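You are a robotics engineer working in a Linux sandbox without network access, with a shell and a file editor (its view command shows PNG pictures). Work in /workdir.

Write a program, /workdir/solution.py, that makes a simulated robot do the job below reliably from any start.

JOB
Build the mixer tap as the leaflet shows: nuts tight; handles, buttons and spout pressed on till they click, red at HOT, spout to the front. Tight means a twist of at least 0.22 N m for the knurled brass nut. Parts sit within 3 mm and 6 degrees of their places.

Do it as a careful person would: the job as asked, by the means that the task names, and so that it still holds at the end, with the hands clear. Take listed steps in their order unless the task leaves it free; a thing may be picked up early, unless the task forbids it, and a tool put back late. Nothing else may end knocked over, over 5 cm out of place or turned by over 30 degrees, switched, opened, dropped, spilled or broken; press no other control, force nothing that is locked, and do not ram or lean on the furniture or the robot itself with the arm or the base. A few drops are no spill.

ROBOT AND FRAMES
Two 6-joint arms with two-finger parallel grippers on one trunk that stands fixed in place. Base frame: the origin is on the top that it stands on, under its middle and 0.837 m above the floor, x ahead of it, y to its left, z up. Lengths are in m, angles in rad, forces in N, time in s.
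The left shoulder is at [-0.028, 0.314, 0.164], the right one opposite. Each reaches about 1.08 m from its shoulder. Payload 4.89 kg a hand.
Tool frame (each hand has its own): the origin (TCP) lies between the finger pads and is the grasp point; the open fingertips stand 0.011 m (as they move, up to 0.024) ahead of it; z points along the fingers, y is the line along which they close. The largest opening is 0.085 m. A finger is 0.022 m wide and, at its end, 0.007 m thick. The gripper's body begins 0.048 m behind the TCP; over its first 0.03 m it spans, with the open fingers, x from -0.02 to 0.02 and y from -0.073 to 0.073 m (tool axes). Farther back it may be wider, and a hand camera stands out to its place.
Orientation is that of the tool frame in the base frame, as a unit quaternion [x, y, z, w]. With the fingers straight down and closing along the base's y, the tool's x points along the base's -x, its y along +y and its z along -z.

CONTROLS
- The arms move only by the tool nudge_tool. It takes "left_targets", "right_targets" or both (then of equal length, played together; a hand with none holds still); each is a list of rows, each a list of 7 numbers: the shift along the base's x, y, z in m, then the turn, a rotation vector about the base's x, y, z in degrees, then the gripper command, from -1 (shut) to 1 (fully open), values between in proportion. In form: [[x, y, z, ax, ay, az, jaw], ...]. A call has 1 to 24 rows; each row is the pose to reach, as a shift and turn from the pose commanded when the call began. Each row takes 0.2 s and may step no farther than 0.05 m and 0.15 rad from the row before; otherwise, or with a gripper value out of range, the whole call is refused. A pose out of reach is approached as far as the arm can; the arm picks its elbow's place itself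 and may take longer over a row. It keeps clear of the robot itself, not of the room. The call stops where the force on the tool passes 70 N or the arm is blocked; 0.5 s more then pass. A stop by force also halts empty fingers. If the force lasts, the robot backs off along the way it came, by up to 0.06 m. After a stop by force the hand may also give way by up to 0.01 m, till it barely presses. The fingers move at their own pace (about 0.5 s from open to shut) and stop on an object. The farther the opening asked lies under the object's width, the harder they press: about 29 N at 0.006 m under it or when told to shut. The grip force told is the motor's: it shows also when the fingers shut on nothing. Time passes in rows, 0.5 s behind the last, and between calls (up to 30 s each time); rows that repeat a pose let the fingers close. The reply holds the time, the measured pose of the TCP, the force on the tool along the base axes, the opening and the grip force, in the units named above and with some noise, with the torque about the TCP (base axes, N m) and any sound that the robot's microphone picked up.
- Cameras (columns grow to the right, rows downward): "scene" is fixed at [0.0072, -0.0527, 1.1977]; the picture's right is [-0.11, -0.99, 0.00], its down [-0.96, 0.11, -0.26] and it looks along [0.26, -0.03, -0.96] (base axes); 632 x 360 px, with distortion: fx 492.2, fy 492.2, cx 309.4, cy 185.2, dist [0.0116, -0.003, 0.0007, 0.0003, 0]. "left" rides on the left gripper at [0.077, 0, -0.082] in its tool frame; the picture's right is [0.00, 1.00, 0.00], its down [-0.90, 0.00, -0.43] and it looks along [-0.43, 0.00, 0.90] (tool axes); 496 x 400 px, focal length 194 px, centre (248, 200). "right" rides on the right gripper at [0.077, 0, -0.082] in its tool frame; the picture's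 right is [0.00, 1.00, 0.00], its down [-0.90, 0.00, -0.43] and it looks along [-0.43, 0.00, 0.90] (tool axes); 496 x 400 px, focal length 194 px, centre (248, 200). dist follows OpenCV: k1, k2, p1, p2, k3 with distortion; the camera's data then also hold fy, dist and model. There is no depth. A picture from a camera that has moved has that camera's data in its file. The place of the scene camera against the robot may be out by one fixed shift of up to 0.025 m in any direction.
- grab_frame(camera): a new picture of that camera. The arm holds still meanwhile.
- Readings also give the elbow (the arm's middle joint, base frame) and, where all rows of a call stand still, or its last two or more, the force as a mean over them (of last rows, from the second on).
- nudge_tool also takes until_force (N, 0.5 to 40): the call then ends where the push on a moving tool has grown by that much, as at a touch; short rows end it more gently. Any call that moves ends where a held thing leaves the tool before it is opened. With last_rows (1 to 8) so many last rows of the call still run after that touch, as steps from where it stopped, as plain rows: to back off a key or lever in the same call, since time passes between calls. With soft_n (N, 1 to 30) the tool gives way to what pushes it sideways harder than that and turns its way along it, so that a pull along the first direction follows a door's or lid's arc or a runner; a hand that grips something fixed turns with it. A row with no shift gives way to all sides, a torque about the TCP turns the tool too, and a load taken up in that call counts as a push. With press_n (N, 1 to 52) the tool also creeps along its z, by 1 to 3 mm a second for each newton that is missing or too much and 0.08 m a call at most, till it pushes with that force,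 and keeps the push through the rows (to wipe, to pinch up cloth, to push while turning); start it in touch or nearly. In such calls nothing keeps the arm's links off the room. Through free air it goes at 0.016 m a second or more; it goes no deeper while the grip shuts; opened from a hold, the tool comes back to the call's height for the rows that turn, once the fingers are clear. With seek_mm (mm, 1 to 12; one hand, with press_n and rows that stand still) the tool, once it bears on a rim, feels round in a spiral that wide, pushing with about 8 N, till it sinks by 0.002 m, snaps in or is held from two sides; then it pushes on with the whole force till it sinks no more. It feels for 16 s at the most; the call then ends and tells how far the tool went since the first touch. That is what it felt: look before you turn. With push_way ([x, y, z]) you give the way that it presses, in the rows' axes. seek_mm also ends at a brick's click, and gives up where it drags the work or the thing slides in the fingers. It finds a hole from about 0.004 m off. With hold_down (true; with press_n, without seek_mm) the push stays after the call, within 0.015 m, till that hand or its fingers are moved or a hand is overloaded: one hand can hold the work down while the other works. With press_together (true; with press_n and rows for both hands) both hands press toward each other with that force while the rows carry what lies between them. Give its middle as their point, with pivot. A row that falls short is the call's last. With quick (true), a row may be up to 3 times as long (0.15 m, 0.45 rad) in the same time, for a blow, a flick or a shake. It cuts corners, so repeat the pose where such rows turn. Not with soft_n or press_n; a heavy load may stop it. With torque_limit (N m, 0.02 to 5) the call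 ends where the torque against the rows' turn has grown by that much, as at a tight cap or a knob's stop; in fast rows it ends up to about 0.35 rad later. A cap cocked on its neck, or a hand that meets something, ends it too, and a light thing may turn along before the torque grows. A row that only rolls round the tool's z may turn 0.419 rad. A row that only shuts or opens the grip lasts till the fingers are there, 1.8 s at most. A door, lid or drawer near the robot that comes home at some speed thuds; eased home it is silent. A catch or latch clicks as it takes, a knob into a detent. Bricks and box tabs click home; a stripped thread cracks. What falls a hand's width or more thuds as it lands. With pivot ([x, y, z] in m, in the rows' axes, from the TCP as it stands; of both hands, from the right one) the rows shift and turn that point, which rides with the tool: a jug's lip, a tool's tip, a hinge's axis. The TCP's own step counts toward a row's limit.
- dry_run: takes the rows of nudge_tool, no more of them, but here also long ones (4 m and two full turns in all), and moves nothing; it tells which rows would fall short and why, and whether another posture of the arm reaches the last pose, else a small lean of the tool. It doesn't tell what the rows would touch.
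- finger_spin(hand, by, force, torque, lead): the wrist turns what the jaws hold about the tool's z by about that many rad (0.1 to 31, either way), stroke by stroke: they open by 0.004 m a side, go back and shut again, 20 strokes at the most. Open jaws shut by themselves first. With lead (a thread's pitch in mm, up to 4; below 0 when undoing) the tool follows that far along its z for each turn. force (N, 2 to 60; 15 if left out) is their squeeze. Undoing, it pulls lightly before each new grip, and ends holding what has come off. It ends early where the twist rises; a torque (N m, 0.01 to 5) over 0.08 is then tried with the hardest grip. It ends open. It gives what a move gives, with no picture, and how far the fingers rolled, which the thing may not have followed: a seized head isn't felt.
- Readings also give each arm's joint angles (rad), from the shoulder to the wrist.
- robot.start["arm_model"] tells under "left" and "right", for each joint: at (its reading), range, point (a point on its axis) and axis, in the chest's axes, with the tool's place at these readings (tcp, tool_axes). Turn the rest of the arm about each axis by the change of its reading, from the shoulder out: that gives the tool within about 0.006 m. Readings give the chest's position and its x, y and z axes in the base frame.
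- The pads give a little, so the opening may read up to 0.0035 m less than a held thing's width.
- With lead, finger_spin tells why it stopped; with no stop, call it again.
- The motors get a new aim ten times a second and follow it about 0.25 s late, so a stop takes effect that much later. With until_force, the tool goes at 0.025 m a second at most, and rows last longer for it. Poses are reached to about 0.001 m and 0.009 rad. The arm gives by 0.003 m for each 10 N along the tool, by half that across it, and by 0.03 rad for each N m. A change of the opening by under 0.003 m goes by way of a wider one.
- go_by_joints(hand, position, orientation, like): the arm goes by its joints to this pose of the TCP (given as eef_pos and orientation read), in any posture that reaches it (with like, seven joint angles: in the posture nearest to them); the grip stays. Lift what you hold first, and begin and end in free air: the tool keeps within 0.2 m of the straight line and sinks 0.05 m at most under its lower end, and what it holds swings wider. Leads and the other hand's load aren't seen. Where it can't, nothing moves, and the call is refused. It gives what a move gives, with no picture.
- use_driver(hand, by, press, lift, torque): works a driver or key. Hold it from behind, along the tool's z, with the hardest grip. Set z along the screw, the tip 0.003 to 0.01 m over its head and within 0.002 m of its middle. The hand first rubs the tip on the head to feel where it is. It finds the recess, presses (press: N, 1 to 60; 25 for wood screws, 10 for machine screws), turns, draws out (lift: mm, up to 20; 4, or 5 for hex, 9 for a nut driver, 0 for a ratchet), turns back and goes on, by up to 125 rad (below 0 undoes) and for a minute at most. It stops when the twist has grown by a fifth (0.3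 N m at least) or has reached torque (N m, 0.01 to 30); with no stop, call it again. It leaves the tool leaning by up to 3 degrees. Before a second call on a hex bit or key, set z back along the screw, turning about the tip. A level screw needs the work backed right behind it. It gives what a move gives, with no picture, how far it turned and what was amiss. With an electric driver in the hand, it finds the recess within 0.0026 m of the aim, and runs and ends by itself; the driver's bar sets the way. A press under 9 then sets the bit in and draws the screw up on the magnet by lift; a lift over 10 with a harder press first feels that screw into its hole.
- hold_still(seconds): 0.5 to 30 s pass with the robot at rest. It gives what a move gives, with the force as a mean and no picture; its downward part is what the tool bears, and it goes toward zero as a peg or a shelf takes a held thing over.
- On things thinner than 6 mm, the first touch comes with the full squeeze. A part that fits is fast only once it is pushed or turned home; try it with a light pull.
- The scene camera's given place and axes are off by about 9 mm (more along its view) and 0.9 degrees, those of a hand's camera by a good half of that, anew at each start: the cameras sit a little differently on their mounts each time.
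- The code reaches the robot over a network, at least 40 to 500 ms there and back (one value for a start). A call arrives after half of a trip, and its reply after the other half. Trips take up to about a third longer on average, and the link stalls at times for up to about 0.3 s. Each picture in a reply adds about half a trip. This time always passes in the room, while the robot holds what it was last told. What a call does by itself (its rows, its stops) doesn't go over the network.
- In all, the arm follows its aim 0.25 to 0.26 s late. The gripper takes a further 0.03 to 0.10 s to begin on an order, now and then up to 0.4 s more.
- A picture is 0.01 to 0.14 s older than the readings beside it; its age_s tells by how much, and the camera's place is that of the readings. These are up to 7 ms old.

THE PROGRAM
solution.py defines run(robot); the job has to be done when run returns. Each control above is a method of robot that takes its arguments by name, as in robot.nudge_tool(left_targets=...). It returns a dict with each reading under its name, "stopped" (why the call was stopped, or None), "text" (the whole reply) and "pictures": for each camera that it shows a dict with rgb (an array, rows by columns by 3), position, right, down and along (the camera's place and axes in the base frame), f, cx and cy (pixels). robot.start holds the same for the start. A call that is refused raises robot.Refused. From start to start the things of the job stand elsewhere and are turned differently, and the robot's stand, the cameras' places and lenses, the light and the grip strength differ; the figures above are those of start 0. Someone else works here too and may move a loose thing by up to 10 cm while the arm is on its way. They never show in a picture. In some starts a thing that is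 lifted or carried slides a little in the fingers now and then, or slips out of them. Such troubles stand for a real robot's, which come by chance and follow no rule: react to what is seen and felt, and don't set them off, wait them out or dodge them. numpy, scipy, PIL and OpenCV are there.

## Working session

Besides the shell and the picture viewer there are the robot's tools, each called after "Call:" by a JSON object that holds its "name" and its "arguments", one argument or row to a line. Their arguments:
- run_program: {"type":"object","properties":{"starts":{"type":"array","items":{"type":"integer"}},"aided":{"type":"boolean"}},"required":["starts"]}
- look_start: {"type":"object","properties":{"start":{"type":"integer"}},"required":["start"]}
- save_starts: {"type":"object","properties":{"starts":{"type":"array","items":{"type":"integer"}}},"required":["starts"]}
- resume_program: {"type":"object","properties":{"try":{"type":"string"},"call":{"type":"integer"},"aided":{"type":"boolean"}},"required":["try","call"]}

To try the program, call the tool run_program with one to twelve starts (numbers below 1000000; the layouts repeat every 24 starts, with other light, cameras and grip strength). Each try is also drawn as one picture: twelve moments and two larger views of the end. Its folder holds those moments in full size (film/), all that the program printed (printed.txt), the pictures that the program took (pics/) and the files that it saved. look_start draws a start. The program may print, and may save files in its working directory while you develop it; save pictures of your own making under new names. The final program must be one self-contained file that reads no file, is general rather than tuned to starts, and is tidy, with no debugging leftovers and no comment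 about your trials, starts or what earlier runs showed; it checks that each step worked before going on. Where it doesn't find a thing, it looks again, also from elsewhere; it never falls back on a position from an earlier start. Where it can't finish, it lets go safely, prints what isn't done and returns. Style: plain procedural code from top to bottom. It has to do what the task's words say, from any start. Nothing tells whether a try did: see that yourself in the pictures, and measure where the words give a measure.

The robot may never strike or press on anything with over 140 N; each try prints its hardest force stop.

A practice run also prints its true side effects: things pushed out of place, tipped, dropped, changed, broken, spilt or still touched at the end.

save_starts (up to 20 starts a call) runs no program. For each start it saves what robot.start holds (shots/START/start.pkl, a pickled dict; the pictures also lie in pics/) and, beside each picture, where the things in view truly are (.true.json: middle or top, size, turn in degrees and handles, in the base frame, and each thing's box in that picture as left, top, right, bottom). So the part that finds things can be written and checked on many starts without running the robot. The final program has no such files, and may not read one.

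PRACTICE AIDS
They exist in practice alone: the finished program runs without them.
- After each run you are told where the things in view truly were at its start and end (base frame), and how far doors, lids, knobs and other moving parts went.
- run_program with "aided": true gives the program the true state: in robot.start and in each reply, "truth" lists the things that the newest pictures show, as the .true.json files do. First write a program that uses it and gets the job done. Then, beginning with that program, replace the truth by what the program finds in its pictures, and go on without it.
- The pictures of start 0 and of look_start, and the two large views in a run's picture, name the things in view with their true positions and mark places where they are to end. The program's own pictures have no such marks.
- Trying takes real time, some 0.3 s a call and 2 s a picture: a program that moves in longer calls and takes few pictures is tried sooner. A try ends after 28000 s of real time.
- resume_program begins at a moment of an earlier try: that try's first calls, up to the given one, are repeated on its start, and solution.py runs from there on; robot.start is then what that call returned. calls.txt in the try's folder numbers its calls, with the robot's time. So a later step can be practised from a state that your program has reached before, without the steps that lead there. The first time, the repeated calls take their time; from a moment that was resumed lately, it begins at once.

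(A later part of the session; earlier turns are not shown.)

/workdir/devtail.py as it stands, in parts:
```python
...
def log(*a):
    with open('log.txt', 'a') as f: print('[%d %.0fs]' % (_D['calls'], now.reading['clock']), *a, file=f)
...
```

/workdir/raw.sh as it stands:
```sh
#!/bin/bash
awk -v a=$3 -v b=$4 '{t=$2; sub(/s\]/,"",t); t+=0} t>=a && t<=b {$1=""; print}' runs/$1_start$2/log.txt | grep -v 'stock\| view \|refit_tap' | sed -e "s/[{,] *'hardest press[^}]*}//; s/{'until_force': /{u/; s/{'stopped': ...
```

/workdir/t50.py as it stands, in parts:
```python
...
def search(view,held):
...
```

```bash
cd /workdir
grep -h "turning" runs/03[89]_*/log.txt | awk '{print $6,$7}' | sort | uniq -c; cat > t90.py <<'E'
import re,glob,numpy as np
D=[];H=[]
for f in glob.glob('runs/039_*/log.txt'):
    R=[]
    for l in open(f):
        m=re.search(r'\. nudge (\w+) (\d+) (\{.*?\})? *\[(.*?)\] F \[(.*?)\] w (\S+)',l)
        if m: R.append((int(m[2]),m[3],np.array(m[4].split(),float),np.array(m[5].split(','),float),float(m[6])))
    for a,b in zip(R,R[1:]):
        if a[0]==2 and b[0]==2 and not a[1] and not b[1] and np.abs(a[3]).max()<2 and np.abs(b[3][:2]).max()<2:
            (D if a[4]-b[4]>0.004 else H if abs(a[4]-b[4])<0.0005 else []).append(b[2]-a[2])
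for X in (D,H):
    X=abs(np.array(X)[:,:2]).ravel(); print(len(X),np.percentile(X,[25,50,75,90,97]))
E
python3 t90.py; ./raw.sh 039 619 1372 1402 140; ./raw.sh 039 622 1575 1601 140 | grep "SHIFT\|refit\|plan\|load\|u3"
```

```text
     45 -0 120
      1 -0 60
      2 -35 120
      5 -35 80
      5 35 120
     10 35 80
700 [0.  0.1 0.2 0.4 0.7]
1842 [0.  0.3 0.7 1.1 1.4]
1372s] R 2 [442.6 -483.1 86.9] F [0.1 -0.2 0.5] w 0.0301
1372s] R 2 [442.6 -483.1 86.8] F [-0.2 0.2 -1.1] w 0.0301
1374s] R 2 [442.6 -483.1 86.8] F [-0.7 0.2 -0.2] w 0.0301
1375s] R 2 [442.3 -483.5 85.4] F [-0.3 0.6 -0.2] w 0.0301
1376s] R 2 [442.4 -483.4 85.5] F [0.6 1.2 0.3] w 0.016
1378s] R 5 [442.9 -482.6 104.8] F [0.5 0.0 -1.6] w 0.016
1378s] load [1.1 0. 75.5] [-0.0057 -0. -1. ] w 16.0
1378s] R 1 [441.9 -482.4 130.3] F [-0.3 -1.2 -1.6] w 0.016
1383s] R 16 [372.4 -175.4 244.1] F [-0.7 -0.5 -1.0] w 0.016
1384s] SHIFTED [-41.2 -0. -3.7] [0. -45. -0.]
1386s] R 3 [353.6 -176.8 264.9] F [-0.2 -0.1 -1.3] w 0.016
1387s] SHIFTED [-41.3 -0. -3.4] [0. -45.1 -0. ]
1387s] refit_load True [-41.3 -0. -3.4] turn [0. -45.1 -0. ]
1387s] guide 0.80 riser top-socket [0.2 -0.4 0. ] TRUTH-est [0.4 -0.3 0. ] tilt 0 yaw -45.0
1391s] R 9 [372.6 -166.5 255. ] F [-0.5 -0.1 -1.2] w 0.016
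1392s] R 4 {u5} [372.1 -166.7 241.5] F [0.2 -0.3 -0.2] w 0.016 foot [0.2 -0.2 161.9]
1393s] R 3 {u3.5} [372.6 -167.2 232.5] F [-0.1 0.5 -0.7] w 0.016 foot [0.7 -0.9 152.9]
1394s] R 2 [372. -167. 232.] F [0.6 0.5 -1.9] w 0.016
1400s] R 22 {u3.5} [372.3 -167.2 206.3] F [0.1 -1.0 -1.4] w 0.016 foot [0.5 -0.1 126.9]
1400s] TROUBLE the spout met no seat
1400s] R 2 [371.4 -165.8 255.1] F [-0.6 -0.2 -1.4] w 0.016
1400s] ===== spout 2
1582s] SHIFTED [-40.8 -0. -6.8] [-0. -44.4 0. ]
1586s] SHIFTED [-41.2 -0. -10.1] [0. -44.5 -0. ]
1586s] refit_load True [-41.2 -0. -10.1] turn [0. -44.5 -0. ]
1593s] R 4 {u3.5} [368. 26.4 229.4] F [0.7 -0.4 -1.2] w 0.0158 foot [-0.2 -0.6 153.1]
1600s] R 22 {u3.5} [368.4 26.7 203.8] F [1.0 -0.3 -0.6] w 0.0158 foot [-0.2 -0.1 127.5]
```

```bash
cd /workdir; wc -l src/*.py; cat src/k_steps.py
```

```text
    87 src/a_head.py
   141 src/b_robot.py
    91 src/c_kit.py
    76 src/d_room.py
   245 src/e_move.py
   125 src/f_cam.py
   100 src/g_fit.py
   314 src/h_find.py
   122 src/i_look.py
   247 src/j_grip.py
   414 src/k_steps.py
    67 src/z_run.py
  2029 total


# ---------------------------------------------------------------- taking and setting down

def look_closer(hand, plan):
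    """The part as the hand sees it from over its place."""
    view, others = view_from(hand, plan.tcp, plan.tool), without(things(), plan.part)
    (part,) = slide([view], [plan.part], [EX, EY], 0.004, others)
    if abs(part.axes[2, 2]) > 0.995:
        part, score = right_way_up([view], part, others, (1.5, 1, 0.7))
    else:
        (part,), score = fit([view], [part], [EX, EY], [UP], others)
    now.loose, (edges, colour) = without(now.loose, plan.part), LEAST_LIKENESS[part.kind]
    if score < 0.85 * edges or colour_match([view], part) < 0.15 * colour and not times_doubted(part):
        now.lost_at, now.mirages = middle_of(part), now.mirages + [plan.part]
        raise Trouble(f"the {part.kind} is not where it was")
    now.loose.append(part)
    if dot(part.axes[:, 2], plan.part.axes[:, 2]) < -0.9:
        raise Trouble(f"the {part.kind} lies the other way up")
    return part


def take(plan):
    hand, hold = plan.hand, hold_for(plan.part)
    width, now.jaw[hand] = GRIPS[hold][0], plan.opening
    now.failed.append((plan.tcp, plan.tool))
    part = look_closer(hand, plan)
    spin = part.axes @ plan.part.axes.T
    plan.tcp, plan.tool = part.origin + spin @ (plan.tcp - plan.part.origin), spin @ plan.tool
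    now.plan, now.lost_at, plan.part, plan.least_width = plan, middle_of(part), part, width - 0.0045
    straight(hand, level(plan.tcp) + now.aim[hand][0] * UP, plan.tool)
    come_down(hand, plan.tcp, plan.tool)
    set_jaw(hand, 0)
    if not plan.least_width < width_of(hand) < width + (0.0095 if hold == "handle" and not plan.to_seat else 0.0035):
        let_go(hand, max(plan.opening, width_of(hand) + RELEASE))
        raise Trouble(f"the fingers did not get the {part.kind}")
    tcp, tool = pose_of(hand)
    load = shifted(part, -tool.T @ tcp, tool.T)
    load = shifted(load, np.zeros(3), turn(turn_between(load.axes, plan.tool.T @ part.axes) * [1, 0, 1]), tip_reach(width) * UP)
    now.loose, now.load, now.lost_at = without(now.loose, part), shifted(load, -load.origin * EY), None
    now.failed.pop()
    straight(hand, now.aim[hand][0] + 0.02 * UP, step=0.005)


def let_go(hand, opening):
    now.load = None
    set_jaw(hand, opening)
    lift_clear(hand)


def tool_for(goal, tool):
    """The tool's axes, near to these, in which it holds its load as the goal stands."""
    tool = Rotation.align_vectors(goal.axes[None, :, 2], (tool @ now.load.axes)[None, :, 2])[0].as_matrix() @ tool
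    if not is_round(goal):
        x = goal.axes.T @ tool @ now.load.axes[:, 0]
        tool = turn(-goal.axes[:, 2] * wrap(bearing(x), np.pi / 2)) @ tool
    return tool


def shifted_load(view):
    """How the load sits in the tool, if the view clearly shows that it has slid down or swung in the fingers; else None."""
    (held,), view.held = view.held, []
    pads, hinge, (_, low, top) = view.tcp + 0.018 * view.tool[:, 2], view.tool[:, 1], GRIPS[held.kind]
    choices = [(fit([view], [held], [], blurs=(0.7,))[1] + 0.11, None)]
    for swing, drop in itertools.product(np.arange(-42, 43, 14) * DEG, np.arange(0, min(top - low, 0.021), 0.005)):
        if held.kind != "seal" and (not swing or drop < 0.006):
            guess = shifted(held, -drop * UP, turn(hinge * swing), pads)
            (part,), score = fit([view], slide([view], [guess], [UP], 0.003), [UP], [hinge] * bool(swing), about=pads)
            if part.origin[2] < held.origin[2] - 0.0022 or length(turn_between(part.axes, held.axes)) > 0.1:
                choices.append((score - 0.1 * bool(swing), shifted(part, -view.tool.T @ view.tcp, view.tool.T)))
    view.held = [held]
    return max(choices, key=lambda choice: choice[0])[1]


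def refit_load(view):
    """Follows a shift of the load that this view shows, and a second one against another background too. Tells whether there is one."""
    first = shifted_load(view)
    second = first and shifted_load(view_from(view.hand, view.tcp + 0.02 * (UP - np.sign(view.tool[0, 1]) * view.tool[:, 1]), view.tool))
    agreed = bool(second) and length(first.origin - second.origin) < 0.007
    if agreed:
        now.load = second
    return agreed


def set_down(hand, tcp, tool):
    """Lowers the load toward this pose till it touches, and lets go."""
    go(hand, tcp, tool)
    for above, step in ((0.008, 0.004), (-0.008, 0.0012), (-0.04, 0.002)):
        if not straight(hand, tcp + above * UP, step=step, until_force=3):
            break
    ease_off(hand)
    part = held_part(hand)
    now.loose.append(part)
    now.lost_at = middle_of(part)
    let_go(hand, opening_to_lay(now.load, width_of(hand)))


def put_aside(hand):
    """Stands the load on a free spot, as nearly upright as the arm can; failing that, and a spout, it goes back to where it was taken."""
    upright = np.arctan2(-now.load.axes[0, 2], -now.load.axes[2, 2])
    spots = free_spots(held_part(hand)) if now.load.kind != "spout" and abs(upright) < np.pi / 2 else []
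    for share, spot in itertools.product((1, 0.5, 0), spots):
        ways = ways_to_lay(hand, now.load, width_of(hand), share * upright, spot, things())
        best = (ways.rooms - 0.0005 * abs(ways.rolls - joints_of(hand)[5])).argmax()
        if ways.rooms[best] > 0:
            return set_down(hand, ways.tcps[best], ways.tools[best])
    tool = tool_for(now.plan.part, now.plan.tool)
    set_down(hand, now.plan.part.origin - tool @ now.load.origin, tool)


def drag(plan):
    hand, now.jaw[plan.hand] = plan.hand, 0.0
    part = look_closer(hand, plan)
    tcp, now.lost_at = plan.tcp + part.origin - plan.part.origin, middle_of(part) + plan.shift / 2
    come_down(hand, tcp + 0.008 * UP, plan.tool)
    if not straight(hand, tcp - 0.008 * UP, step=0.0012, until_force=3):
        press(hand, 6)
        straight(hand, now.aim[hand][0] + plan.shift, step=0.004, until_force=9)
        now.loose = without(now.loose, part) + [shifted(part, level(pose_of(hand)[0] - tcp))]
    lift_clear(hand)


def look_for_lost():
    """Looks at the place where something has moved or gone, if there is one."""
    place, now.lost_at = now.lost_at, None
    if place is not None:
        look_again(place, views_round(place))


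# ---------------------------------------------------------------- the job

HOT, MIDDLE, COLD = 1, 2, 3
STATION_NAMES = {HOT: "at HOT", MIDDLE: "in the middle", COLD: "at COLD"}
STEPS = [("seal", HOT), ("seal", MIDDLE), ("seal", COLD), ("cartridge", HOT), ("cartridge", COLD), ("riser", MIDDLE),
         ("nut", HOT), ("nut", COLD), ("nut", MIDDLE), ("cover", HOT), ("cover", COLD), ("handle", HOT), ("handle", COLD),
         ("red button", HOT), ("blue button", COLD), ("spring", MIDDLE), ("collar", MIDDLE), ("spout", MIDDLE)]
# For each kind, heights of its foot (mm): under which it has passed all rims, where the fingers let go, where it ends; and the push (N).
SEATS = {kind: np.array(measures) * [MM, MM, MM, 1] for kind, measures in {
    "seal": (58.7, 55.5, 42, 0), "cartridge": (52, 48, 48, 14), "riser": (52, 48, 48, 14), "nut": (56, 53, 48.5, 5),
    "cover": (50, 46, 46, 5), "handle": (88, 82, 82, 10), "red button": (109, 105, 105, 10), "blue button": (109, 105, 105, 10),
    "spring": (67.7, 63.5, 63.5, 0), "collar": (127.7, 123.5, 123.5, 0), "spout": (144, 134, 134, 12)}.items()}
# The least likeness of a fitted part's edges and of its colour.
SEATED_LIKENESS = {"cartridge": (0.52, 0.3), "riser": (0.5, 0.1), "nut": (0.58, 0.45), "cover": (0.35, 0.25), "handle": (0.27, 0.2),
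                   "red button": (0.5, 0.15), "blue button": (0.5, 0.15), "spring": (0.36, 0.1), "collar": (0.42, 0.1), "spout": (0.33, 0.2)}
CLICKING = ("handle", "red button", "blue button", "spout")
ASIDES = [0.62 * MM * np.sqrt(k + 0.3) * heading(2.4 * k) for k in range(44)]  # a spiral that covers a disc evenly
THREAD_PITCH, TIGHT, AMPLY_TIGHT, TIGHTEST = 0.0015, 0.22, 0.29, 0.34


def seat_of(kind, station, height):
    axes = now.tap[0].axes @ turn(UP * -np.pi / 2 * (kind == "spout"))
    return thing(kind, level(now.tap[station].origin) + height * UP, axes)


def fitted(kind, station):
    return next((part for part in stack_under(now.tap[station].origin) if part.kind == kind), None)


def views_of_station(station):
    place = level(now.tap[station].origin)
    return views_round(place + top_over(place) * UP)


def perched(views, kind, station):
    """A part that the views show on its station, seated or hanging higher up; None if they show none."""
    heights = np.arange(SEATS[kind][2], top_over(level(now.tap[station].origin)) + 0.004, 0.005)
    found = [measure(views, seat_of(kind, station, height), now.tap) for height in heights]
    found = [(sureness(views, part, score), part) for part, score in found if part.origin[2] > 0.04 and not overlap(part, now.tap)]
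    sure, part = max(found, key=lambda pair: pair[0], default=(0, None))
    return part if sure > 0.9 else None


def look_on_station(kind, station):
    """Looks whether a part that is nowhere else has fallen onto its station."""
    views, seat = views_of_station(station), seat_of(kind, station, SEATS[kind][2])
    if views and kind == "seal":
        now.tap += [seat] * bool(seal_shows(views, seat))
    elif views:
        now.loose += filter(None, [perched(views, kind, station)])


def fetch(kind, station):
    """Takes up a part of this kind in a grip that it can be fitted from; one that lies on the tap goes first.

    An awkward part is first set down elsewhere, or dragged clear.
    """
    for _ in range(6):
        if not loose(kind):
            survey()
        parts = [part for part in loose(kind) if on_slab(now.tap[0], middle_of(part))] or loose(kind)
        seat = seat_of(kind, station, SEATS[kind][1])
        plans = [plan_fitting(part, seat) for part in parts if tilt_of(part.axes) < 4 * DEG or kind == "spout"]
        if any(plans):
            return take(max(filter(None, plans), key=lambda plan: plan.merit))
        if plan := next(filter(None, map(plan_relay, sorted(parts, key=lambda part: tilt_of(part.axes)))), None):
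            take(plan)
            set_down(plan.hand, plan.last_tcp, plan.last_tool)
        elif plan := next(filter(None, map(plan_dragging, parts)), None):
            drag(plan)
        else:
            break
        look_for_lost()
    now.loose, now.mirages = [part for part in now.loose if part.kind != kind], []
    raise Trouble(f"no {kind} can be got hold of")


def sight_tap(view):
    if not refit_tap([view]):
        now.lost_at = now.tap[0].origin
        raise Trouble("the tap is not where it was")


def guide_at(view, station):
    """The part at a station whose axis the next one has to follow, as this view shows it."""
    guide = fitted("riser", station) or fitted("cartridge", station) or now.tap[station]
    others = without(now.tap, guide)
    if guide.kind == "riser":
        (seen,), score = fit([view], [guide], [], [EX, EY], others, (3, 1.5, 1, 0.7), guide.origin)
    elif fitted("nut", station):
        return now.tap[station]
    else:
        (seen,), score = fit([view], [guide], [EX, EY], [], others)
    return seen if score > 0.35 else guide


def sight_station(hand, seat, station):
    """Looks past the load at its station, and gives the part there that is to guide it."""
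    tool, place = now.plan.last_tool, now.tap[station].origin
    foot = level(place) + (top_over(place) + 0.02) * UP - 0.03 * unit(level(tool[:, 0]))
    view = view_from(hand, foot - tool @ now.load.origin, tool)
    if refit_load(view):
        tool = seat.axes.T @ tool_for(seat, tool)
        if ways_to_seat(hand, (-(tool @ now.load.origin)[None], tool[None]), seat, things()).rooms[0] < 0:
            now.plan.to_seat = False
            raise Trouble(f"the {seat.kind} has shifted too far in the fingers")
    sight_tap(view)
    return guide_at(view, station)


def topple_seal(hand, tcp, way):
    """Brushes the load's foot along this way across a socket's rim, to lay a seal flat that stands on edge in it."""
    start = tcp - 0.018 * way
    for place, step in ((now.aim[hand][0] + 0.01 * UP, 0.005), (start + 0.007 * UP, 0.005)):
        straight(hand, place, step=step)
    if straight(hand, start, step=0.002, until_force=3):
        straight(hand, tcp + 0.002 * way, step=0.002, until_force=3)


def lower_onto(hand, tool, guide, station):
    """Lowers the load along its guide till it has passed all rims. Where it bears on one, it is lifted and tried a little to the side."""
    kind, socket = now.load.kind, level(now.tap[station].origin)
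    (passed, seated, _, push), top = SEATS[kind], top_over(socket)

    def tcp_at(height):
        along = guide.origin + guide.axes[:, 2] * (height - guide.origin[2])
        return ((along + socket + height * UP) / 2 if kind == "nut" and height < 0.075 else along) - tool @ now.load.origin

    go(hand, tcp_at(top), tool)
    if not straight(hand, tcp_at(top + 0.012), tool, step=0.004, until_force=5):
        raise Trouble(f"something is in the way of the {kind}")
    if straight(hand, tcp_at(top + 0.003), tool, step=0.003, until_force=3.5):
        home_in(hand, tcp_at(top + 0.003), tool)
    lowest, centre, aside, asides = 1.0, np.zeros(3), np.zeros(3), list(ASIDES)
    for attempt in range(len(ASIDES) if kind == "spout" else 26):
        touched = not straight(hand, tcp_at(seated - (0.007 if kind in CLICKING else 0.009)) + centre + aside, tool, step=0.0012, until_force=3.5)
        if not touched and not now.clicked:
            raise Trouble(f"the {kind} met no seat")
        if push and not now.clicked:
            press(hand, push)
        height, force = held_part(hand).origin[2], force_on(hand)
        if height < passed or now.clicked:
            return
        if height < lowest - 0.002:
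            lowest, centre, aside, asides = height, centre + aside, np.zeros(3), list(ASIDES)
        if force[2] < 2 and length(level(force)) > 1.8:
            centre += 0.0006 * unit(level(force))
        elif force[2] > push / 2 or not push:
            if kind in ("cartridge", "riser") and height > top + 0.0015 and attempt < 5:
                topple_seal(hand, tcp_at(max(top + 0.0008, height - 0.003)), heading(now.chance.uniform(0, 2 * np.pi)))
            else:
                aside = asides.pop(0)
            lifted = level(now.aim[hand][0]) + tcp_at(height + 0.003) * UP
            play(hand, [(lifted, tool)] + [(tcp_at(height + 0.003) + centre + aside, tool)] * 2)
    raise Trouble(f"the {kind} does not go down to its seat")


def press_home(hand, opening):
    """Presses the load on till it clicks, and lets go. Where it is heard to spring loose, it is gripped and pressed again."""
    now.load = None
    for attempt in range(40):
        for push in (14, 21):
            press(hand, push)
            if now.clicked:
                break
        tcp, went_on, now.jaw[hand] = pose_of(hand)[0], now.clicked, opening
        straight(hand, now.aim[hand][0] + 0.003 * UP, step=0.0011)
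        stay(hand, 2)
        if now.clicked or attempt and not went_on or attempt == 39:
            return
        play(hand, [(tcp + 0.0005 * UP, now.aim[hand][1])] * 2)
        set_jaw(hand, 0)
        if attempt % 3 == 2:
            call("hold_still", seconds=12.0)


def fit_part(kind, station):
    if not now.load:
        fetch(kind, station)
    hand, opening = now.busy, GRIPS[kind][0] + RELEASE
    guide = sight_station(hand, seat_of(kind, station, SEATS[kind][1]), station)
    seat, now.clicked = seat_of(kind, station, SEATS[kind][1 if kind == "nut" else 2]), False
    tool = tool_for(seat, now.plan.last_tool)
    lower_onto(hand, tool, guide, station)
    if kind in CLICKING:
        press_home(hand, opening)
    else:
        ease_off(hand)
    now.loose.append(seat)
    if kind == "spout":
        straight(hand, now.aim[hand][0] + seat.axes @ out_from_neck(seat.axes.T @ tool), step=0.005)
    let_go(hand, opening)
    if kind in CLICKING and not now.clicked:
        raise Trouble(f"the {kind} does not click on")
    now.loose, now.tap = without(now.loose, seat), now.tap + [seat]


def seal_shows(views, seal):
    """Whether a seal's colour shows in the part of its socket's bore that the views see."""
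    points, reds = level(seal.origin) + ring(0.0065, 0.048, 24), []
    for view in views:
        at_rim = points + (view.place - points) * 0.008 / (view.place[2] - 0.048)
        shown = in_sight(view, points) & (length(level(at_rim - seal.origin)) < 0.0097)
        reds += list((sample(view.planes, project(view, points)[None])[0] - now.tint[view.hand])[shown, 1])
    return len(reds) > 3 and np.median(reds) > 0.6


def shows_seated(views, kind, station):
    refit_tap(views)
    part = fitted(kind, station)
    if kind == "seal":
        return seal_shows(views, part)
    others, (edges, colour), leeway = without(now.tap, part), SEATED_LIKENESS[kind], {"nut": 0.004, "spring": 0.012}.get(kind, 0.0028)
    (seen,), score = fit(views, slide(views, [part], [UP], 0.003, others), [UP], [], others)
    return score > edges and abs(seen.origin[2] - part.origin[2]) < leeway and colour_match(views, seen) > colour


def check_seated(kind, station):
    """Looks whether a fitted part is in its place; if it does not show there and turns up elsewhere, it counts as loose again."""
    if shows_seated([take_view(now.busy)], kind, station):
        return
    views = views_of_station(station)
    if not views or shows_seated(views, kind, station):
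        return
    part, wanting = fitted(kind, station), missing(kind)
    now.tap = without(now.tap, part)
    seen = kind != "seal" and perched(views, kind, station)
    if not seen:
        look_again(part.origin, views)
    elif length(seen.origin - part.origin) > 0.004 or tilt_of(seen.axes) > 7 * DEG:
        now.loose.append(seen)
    if missing(kind) <= wanting:
        raise Trouble(f"the {kind} has not stayed in its place")
    if not seen:
        print(f"The {kind} {STATION_NAMES[station]} was felt to seat, but does not show well.")
    now.tap.append(seat_of(kind, station, part.origin[2]))


def twist_on(hand, axis):
    """The torque about the upright through this point with which the fingers turn clockwise."""
    return now.reading[hand + "_torque"][2] + np.cross(pose_of(hand)[0] - axis, force_on(hand))[2]


def tighten(station):
    """Runs the nut down stroke by stroke, then twists it a little at a time till it bears the twist asked for."""
    hand, tcps, tools = plan_turning(fitted("nut", station))
    width, sweep, sink = GRIPS["nut"][0], (len(tcps) - 1) * 10 * DEG, THREAD_PITCH / (2 * np.pi)
    now.jaw[hand] = width + RELEASE
    sight_tap(view_from(hand, fitted("nut", station).origin + tcps[0], tools[0]))
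    nut = fitted("nut", station)
    foot, turned, twists = nut.origin.copy(), 0.0, []
    come_down(hand, foot + tcps[0], tools[0])

    def arc(start, end, step, sink=0.0):
        angles = np.linspace(start, end, int(np.ceil(abs(end - start) / step)) + 1)
        return [(foot + turn(-UP * angle) @ tcps[0] - UP * sink * (angle - start), turn(-UP * angle) @ tools[0]) for angle in angles[1:]]

    def stroke(snug):
        """Grips, turns, lets go and turns back. Gives the angle turned and the most twist that the nut bore at rest."""
        now.jaw[hand], most = 0.0, 0.0
        if snug:
            stay(hand, 2)
            for pose in arc(0, min(sweep, 44 * DEG), 4 * DEG):
                if most < TIGHTEST:
                    play(hand, [pose] * 3)
                    most = max(most, twist_on(hand, foot))
        else:
            play(hand, [now.aim[hand]] + arc(0, sweep, 7.6 * DEG, sink), torque_limit=0.15)
        angle, force, held = -turn_between(tools[0], pose_of(hand)[1])[2], level(force_on(hand)), width_of(hand)
        foot[:] += force * 0.0001 * (length(force) > 4) - UP * sink * angle * (foot[2] > SEATS["nut"][2])
        nut.origin[2], now.jaw[hand] = foot[2], width + RELEASE
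        play(hand, [now.aim[hand]] + arc(angle, 0, 14 * DEG) + [(foot + tcps[0], tools[0])], quick=True)
        if abs(held - width) > 0.004:
            raise Trouble("the fingers did not get the nut")
        return angle, most

    snug = False
    while max(twists, default=0) < (AMPLY_TIGHT if len(twists) < 4 else TIGHT + 0.02):
        if turned > 12 * np.pi or len(twists) > 7:
            raise Trouble("the nut does not get tight")
        angle, twist = stroke(snug)
        turned, twists = turned + max(angle, 0.3), twists + [twist] * bool(twist > 0.12)
        snug = twist > 0.12 if snug else angle < sweep - 6 * DEG
    nut.origin[2] = SEATS["nut"][2]
    lift_clear(hand)
```

```bash
cd /workdir; cat src/z_run.py; cat src/e_move.py
```

```text
def begin(robot):
    now.robot, now.reading, now.busy = robot, robot.start, "left"
    now.load, now.plan, now.lost_at, now.clicked = None, None, None, False
    now.aim = {hand: pose_of(hand) for hand in HANDS}
    now.jaw = {hand: FULL_OPENING for hand in HANDS}
    now.mount = {hand: np.zeros(6) for hand in HANDS}
    now.tray, now.tap, now.loose, now.tint = None, [], [], {}
    now.failed, now.mirages, now.chance = [], [], np.random.default_rng(0)
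    now.leaflet, now.side_wall = leaflet_block(np.array([0.49, -0.2, 0]), 0.7), NEAREST_SIDE_WALL


def free_hand(keep_load):
    """Takes the hand up out of the work; a load that is not to be kept is put aside."""
    hand = now.busy
    if not now.load and now.jaw[hand] == 0:
        set_jaw(hand, max(width_of(hand) + RELEASE, 0.03))
    lift_clear(hand)
    if now.load and not (keep_load and now.plan.to_seat):
        put_aside(hand)


def persist(step, *arguments):
    """Tries a step till it works, freeing the hand and looking about before each new try."""
    for attempt in range(12):
        try:
            if attempt:
                free_hand(attempt % 3)
                look_for_lost()
            return step(*arguments)
        except (Trouble, ArithmeticError, LookupError, ValueError, cv2.error) as trouble:
            last = trouble
    raise Trouble(last)


def do_step(kind, station):
    if not fitted(kind, station) and missing(kind) and not now.load:
        look_on_station(kind, station)
    if not fitted(kind, station):
        fit_part(kind, station)
    check_seated(kind, station)
    if kind == "nut":
        tighten(station)
        check_seated(kind, station)


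def clear_hands():
    free_hand(False)
    park(now.busy)


def run(robot):
    begin(robot)
    to_do = list(STEPS)
    try:
        persist(survey)
        while to_do:
            persist(do_step, *to_do[0])
            to_do.pop(0)
        print("The tap is built.")
    except Trouble as trouble:
        print(f"Stopped, as {trouble}. Not done:", ", ".join(f"{kind} {STATION_NAMES[station]}" for kind, station in to_do))
    try:
        persist(clear_hands)
    except Trouble as trouble:
        print(f"The hands are not clear, as {trouble}.")


# ---------------------------------------------------------------- moving

PARKED = {"left": joints_for("left", np.array([0.27, 0.33, 0.28]), pointing(-90 * DEG)),
          "right": np.array([-2.9, 0.1, 1.5, 1.6, np.pi / 2, 0])}
GIVE = 0.0003  # how far the arm yields to a newton along the tool
DOWN = [0, 0, -1]


def call(name, **arguments):
    try:
        reply = getattr(now.robot, name)(**arguments)
    except now.robot.Refused as refusal:
        raise Trouble(f"the robot refused a move: {refusal}")
    if "left_eef_pos" in reply:
        now.reading = reply
    for sound in re.findall("snap|click|pop", str(reply.get("heard"))):
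        now.clicked = sound != "pop"
    return reply


def pose_of(hand):
    return np.array(now.reading[hand + "_eef_pos"]), Rotation.from_quat(now.reading[hand + "_orientation"]).as_matrix()


def joints_of(hand):
    return np.delete(now.reading[hand + "_joint angles"], 2)


def width_of(hand):
    return float(np.clip(now.reading[hand + "_grip_width"], 0, FULL_OPENING))


def held_part(hand):
    tcp, tool = pose_of(hand)
    return shifted(now.load, tcp, tool)


def rows_for(hand, path):
    start, axes = now.aim[hand]
    jaw = now.jaw[hand] / FULL_OPENING * 2 - 1
    return {hand + "_targets": [np.concatenate([tcp - start, turn_between(axes, tool) / DEG, [jaw]]).tolist() for tcp, tool in path]}


def force_on(hand):
    return np.array(now.reading[hand + "_wrist_force"])


def toward(start, end, share):
    return start[0] + (end[0] - start[0]) * share, turn(turn_between(start[1], end[1]) * share) @ start[1]


def aim_after(hand, path, arrived, options):
    """The pose that the robot now aims at. It isn't told, so in free air the reckoning is drawn toward the readings."""
    (tcp, tool), force = pose_of(hand), force_on(hand)
    if "press_n" in options:
        return level(path[-1][0]) + (tcp - GIVE * force) * UP, path[-1][1]
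    if arrived:
        share = 0.35 if length(tcp - path[-1][0]) < 0.0018 else 0.7
        return toward(path[-1], (tcp, tool), share * (length(force) < 2.5 and "torque_limit" not in options))
    if "until_force" in options:
        way = path[-1][0] - now.aim[hand][0]
        return toward(now.aim[hand], path[-1], dot(tcp - now.aim[hand][0], way) / (dot(way, way) + 1e-12))
    return tcp, tool


def is_at(hand, pose):
    tcp, tool = pose_of(hand)
    return length(tcp - pose[0]) < 0.006 and length(turn_between(tool, pose[1])) < 0.06


def check_grip(hand, reply):
    """Raises Trouble where the load is gone, or where the fingers have closed on a thinner part of it, by which it hangs."""
    tcp, tool = pose_of(hand)
    if width_of(hand) < 0.004 or "left the tool" in str(reply["stopped"]):
        now.load, now.lost_at = None, level(tcp)
        raise Trouble("a part slipped out of the fingers")
    if width_of(hand) < now.plan.least_width:
        now.load, now.plan.least_width, now.plan.to_seat = shifted(now.load, -tool[2] * 0.7 * now.load.shape.height), 0, False
        raise Trouble("a part has slid in the fingers")


def play(hand, path, **options):
    """Takes the tool through these poses. Tells whether it came to the last one."""
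    while path:
        near = list(itertools.takewhile(lambda pose: length(turn_between(now.aim[hand][1], pose[1])) < 2.15, path[:24]))
        reply = call("nudge_tool", **rows_for(hand, near), **options)
        if not (options or reply["stopped"] or is_at(hand, near[-1])):
            call("hold_still", seconds=1.0)
        arrived = not reply["stopped"] and is_at(hand, near[-1])
        now.aim[hand] = aim_after(hand, near, arrived, options)
        if now.load:
            check_grip(hand, reply)
        if not arrived:
            return False
        path = path[len(near):]
    return True


def straight(hand, tcp, tool=None, step=0.04, **options):
    start = now.aim[hand]
    end = tcp, start[1] if tool is None else tool
    count = max(1, int(np.ceil(max(length(tcp - start[0]) / step, length(turn_between(start[1], end[1])) / 0.12))))
    return play(hand, [toward(start, end, k / count) for k in range(1, count + 1)], **options)


def stay(hand, rows=1, **options):
    return play(hand, [now.aim[hand]] * rows, **options)


def press(hand, push):
    stay(hand, 6, press_n=float(push), push_way=DOWN)


def ease_off(hand):
    """Shifts the aim till the hand bears on nothing."""
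    straight(hand, now.aim[hand][0] + GIVE * force_on(hand) * [0.5, 0.5, 1])


def set_jaw(hand, width):
    now.jaw[hand] = min(width, FULL_OPENING)
    stay(hand, 2)


def between(hand, stops, step, turn_step):
    """Postures from stop to stop, evenly by the joints, with the tool going no more than a step each time."""
    postures = [stops[0]]
    for start, end in zip(stops, stops[1:]):
        tcp, tool = tool_pose(hand, np.linspace(start, end, 9))
        turns = Rotation.from_matrix(tool[1:] @ tool[:-1].transpose(0, 2, 1)).magnitude()
        count = int(np.ceil(8 * max(length(np.diff(tcp, axis=0)).max() / step, turns.max() / turn_step) - 0.02))
        postures += list(np.linspace(start, end, count + 1)[1:])
    return np.array(postures)


def lowest_clear(hand, tcp, tool):
    """The lowest place, at or over this one, from which the hand can travel; else the one with the most room."""
    places = tcp + np.arange(0, 0.24, 0.008)[:, None] * UP
    postures = joints_for(hand, places, np.broadcast_to(tool, (len(places), 3, 3)))
    postures = postures[np.cumsum(np.isnan(postures[:, 0])) == 0]
    if not len(postures):
        return tcp
    gaps = travel_gaps(hand, postures)
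    return places[(gaps.min(0) - (gaps[:-1] < 0).any(0)).argmax()]


def at_height(hand, joints, height):
    tcp, tool = tool_pose(hand, joints)
    moved = joints_for(hand, level(tcp) + max(height, tcp[2]) * UP, tool)
    return joints if np.isnan(moved[0]) else moved


def low_ways(hand, start, goal, needed):
    """Ways from the start to the goal that rise only where something asks for it, the lowest first."""
    tcps, tools = tool_pose(hand, between(hand, [start, goal], 0.024, 0.11))
    bow, ways = np.sin(np.linspace(0, np.pi, len(tcps)))[:, None] * unit(np.cross(UP, tcps[-1] - tcps[0])), []
    for bulge in (0, 0.05, -0.05):
        places, low = level(tcps) + bulge * bow + tcps[[0, -1], 2].min() * UP, np.ones(len(tcps), bool)
        while low.any() and places[:, 2].max() < 0.4:
            postures = joints_for(hand, places[low], tools[low])
            low[low] = np.isnan(postures[:, 0]) | (travel_gaps(hand, np.nan_to_num(postures)) < needed + 0.002).any(0)
            places[low, 2] += 0.01
        places[:, 2] = (places[:, 2] - np.maximum(cdist(level(places), level(places)) - 0.03, 0)).max(1)
        postures = joints_for(hand, places, tools)
        if not low.any() and (abs(np.diff(postures, axis=0)) < 0.6).all():
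            ways.append((places[:, 2].mean() + 0.1 * abs(bulge), [start, *postures, goal]))
    return [stops for _, stops in sorted(ways, key=lambda way: way[0])]


def high_ways(hand, start, goal):
    """Ways from the start to the goal: straight ones from low to high, then by turns roundabout ones and ones with the arm drawn in."""
    least, chance = min(tool_pose(hand, joints)[0][2] for joints in (start, goal)), np.random.default_rng(0)
    for attempt in range(160):
        roundabout = attempt > 10
        height = chance.uniform(least, 0.34) if roundabout else least + 0.025 * attempt
        ends = np.array([at_height(hand, joints, height) for joints in (start, goal)])
        if roundabout and attempt % 2:
            middles, shoulder = ends + chance.uniform(0, 0.4, (2, 1)) * (ends[::-1] - ends), chance.uniform(-0.7, 0.1)
            middles[:, 1:5] = shoulder, np.pi / 2 - shoulder, np.pi / 2, np.pi / 2
        else:
            aside = roundabout * chance.normal(0, [0.2, 0.15, 0.2, 0.2, 0.1, 0.6])
            middles = [at_height(hand, np.clip(ends.mean(0) + aside, JOINT_LOW + 0.01, JOINT_HIGH - 0.01), height)]
        yield [start, ends[0], *middles, ends[1], goal]


def route(hand, start, goal):
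    """Postures to pass on a clear way from the start to the goal. A load is carried low, so that it would not fall far."""
    ample = travel_gaps(hand, np.array([start, goal])).min(1, keepdims=True) - 0.003
    for needed in (ample, np.minimum(ample, 0.005)):
        for stops in itertools.chain(low_ways(hand, start, goal, needed) if now.load else [], high_ways(hand, start, goal)):
            if all((travel_gaps(hand, between(hand, stops, step, step * 9)) >= needed).all() for step in (0.05, 0.013)):
                return stops
    raise Trouble(f"there is no clear way for the {hand} arm")


def lift_clear(hand):
    tcp, tool = now.aim[hand]
    top = lowest_clear(hand, tcp, tool)
    if top[2] > tcp[2]:
        straight(hand, top, step=0.025)


def travel(hand, goal):
    lift_clear(hand)
    start = joints_for(hand, *now.aim[hand])
    stops = route(hand, joints_of(hand) if np.isnan(start[0]) else start, goal)
    if not play(hand, list(zip(*tool_pose(hand, between(hand, stops, 0.036 if now.load else 0.044, 0.12)[1:])))):
        raise Trouble(f"the {hand} arm was held up on its way")


def go(hand, tcp, tool):
    """Takes the hand to this pose, or as near over it as it can travel."""
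    if now.busy != hand:
        park(other(hand))
        now.busy = hand
    top = lowest_clear(hand, tcp, tool)
    goal = joints_for(hand, top, tool)
    if np.isnan(goal[0]) or travel_gaps(hand, goal[None])[:-1].min() < 0:
        raise Trouble(f"the {hand} arm does not get there")
    travel(hand, goal)


def home_in(hand, tcp, tool):
    """Aims at a pose close by again and again, till the hand rests in it as nearly as the arm's play allows."""
    for _ in range(4):
        play(hand, [(tcp, tool)] * 2)
        if length((pose_of(hand)[0] - tcp) * [1, 1, 0.4]) < 0.0005:
            return


def come_down(hand, tcp, tool):
    """Lowers the hand to this pose, feeling for things in the way."""
    for above in (0.009, 0):
        if not straight(hand, tcp + above * UP, tool, step=0.004, until_force=5):
            raise Trouble("something is in the way of the hand")
    home_in(hand, tcp, tool)


def park(hand):
    goal = PARKED[hand].copy()
    if hand == "right":
        goal[5] = np.clip(joints_of(hand)[5], -2.5, 2.5)
    if abs(joints_of(hand) - goal).max() > 0.1:
        travel(hand, goal)
```

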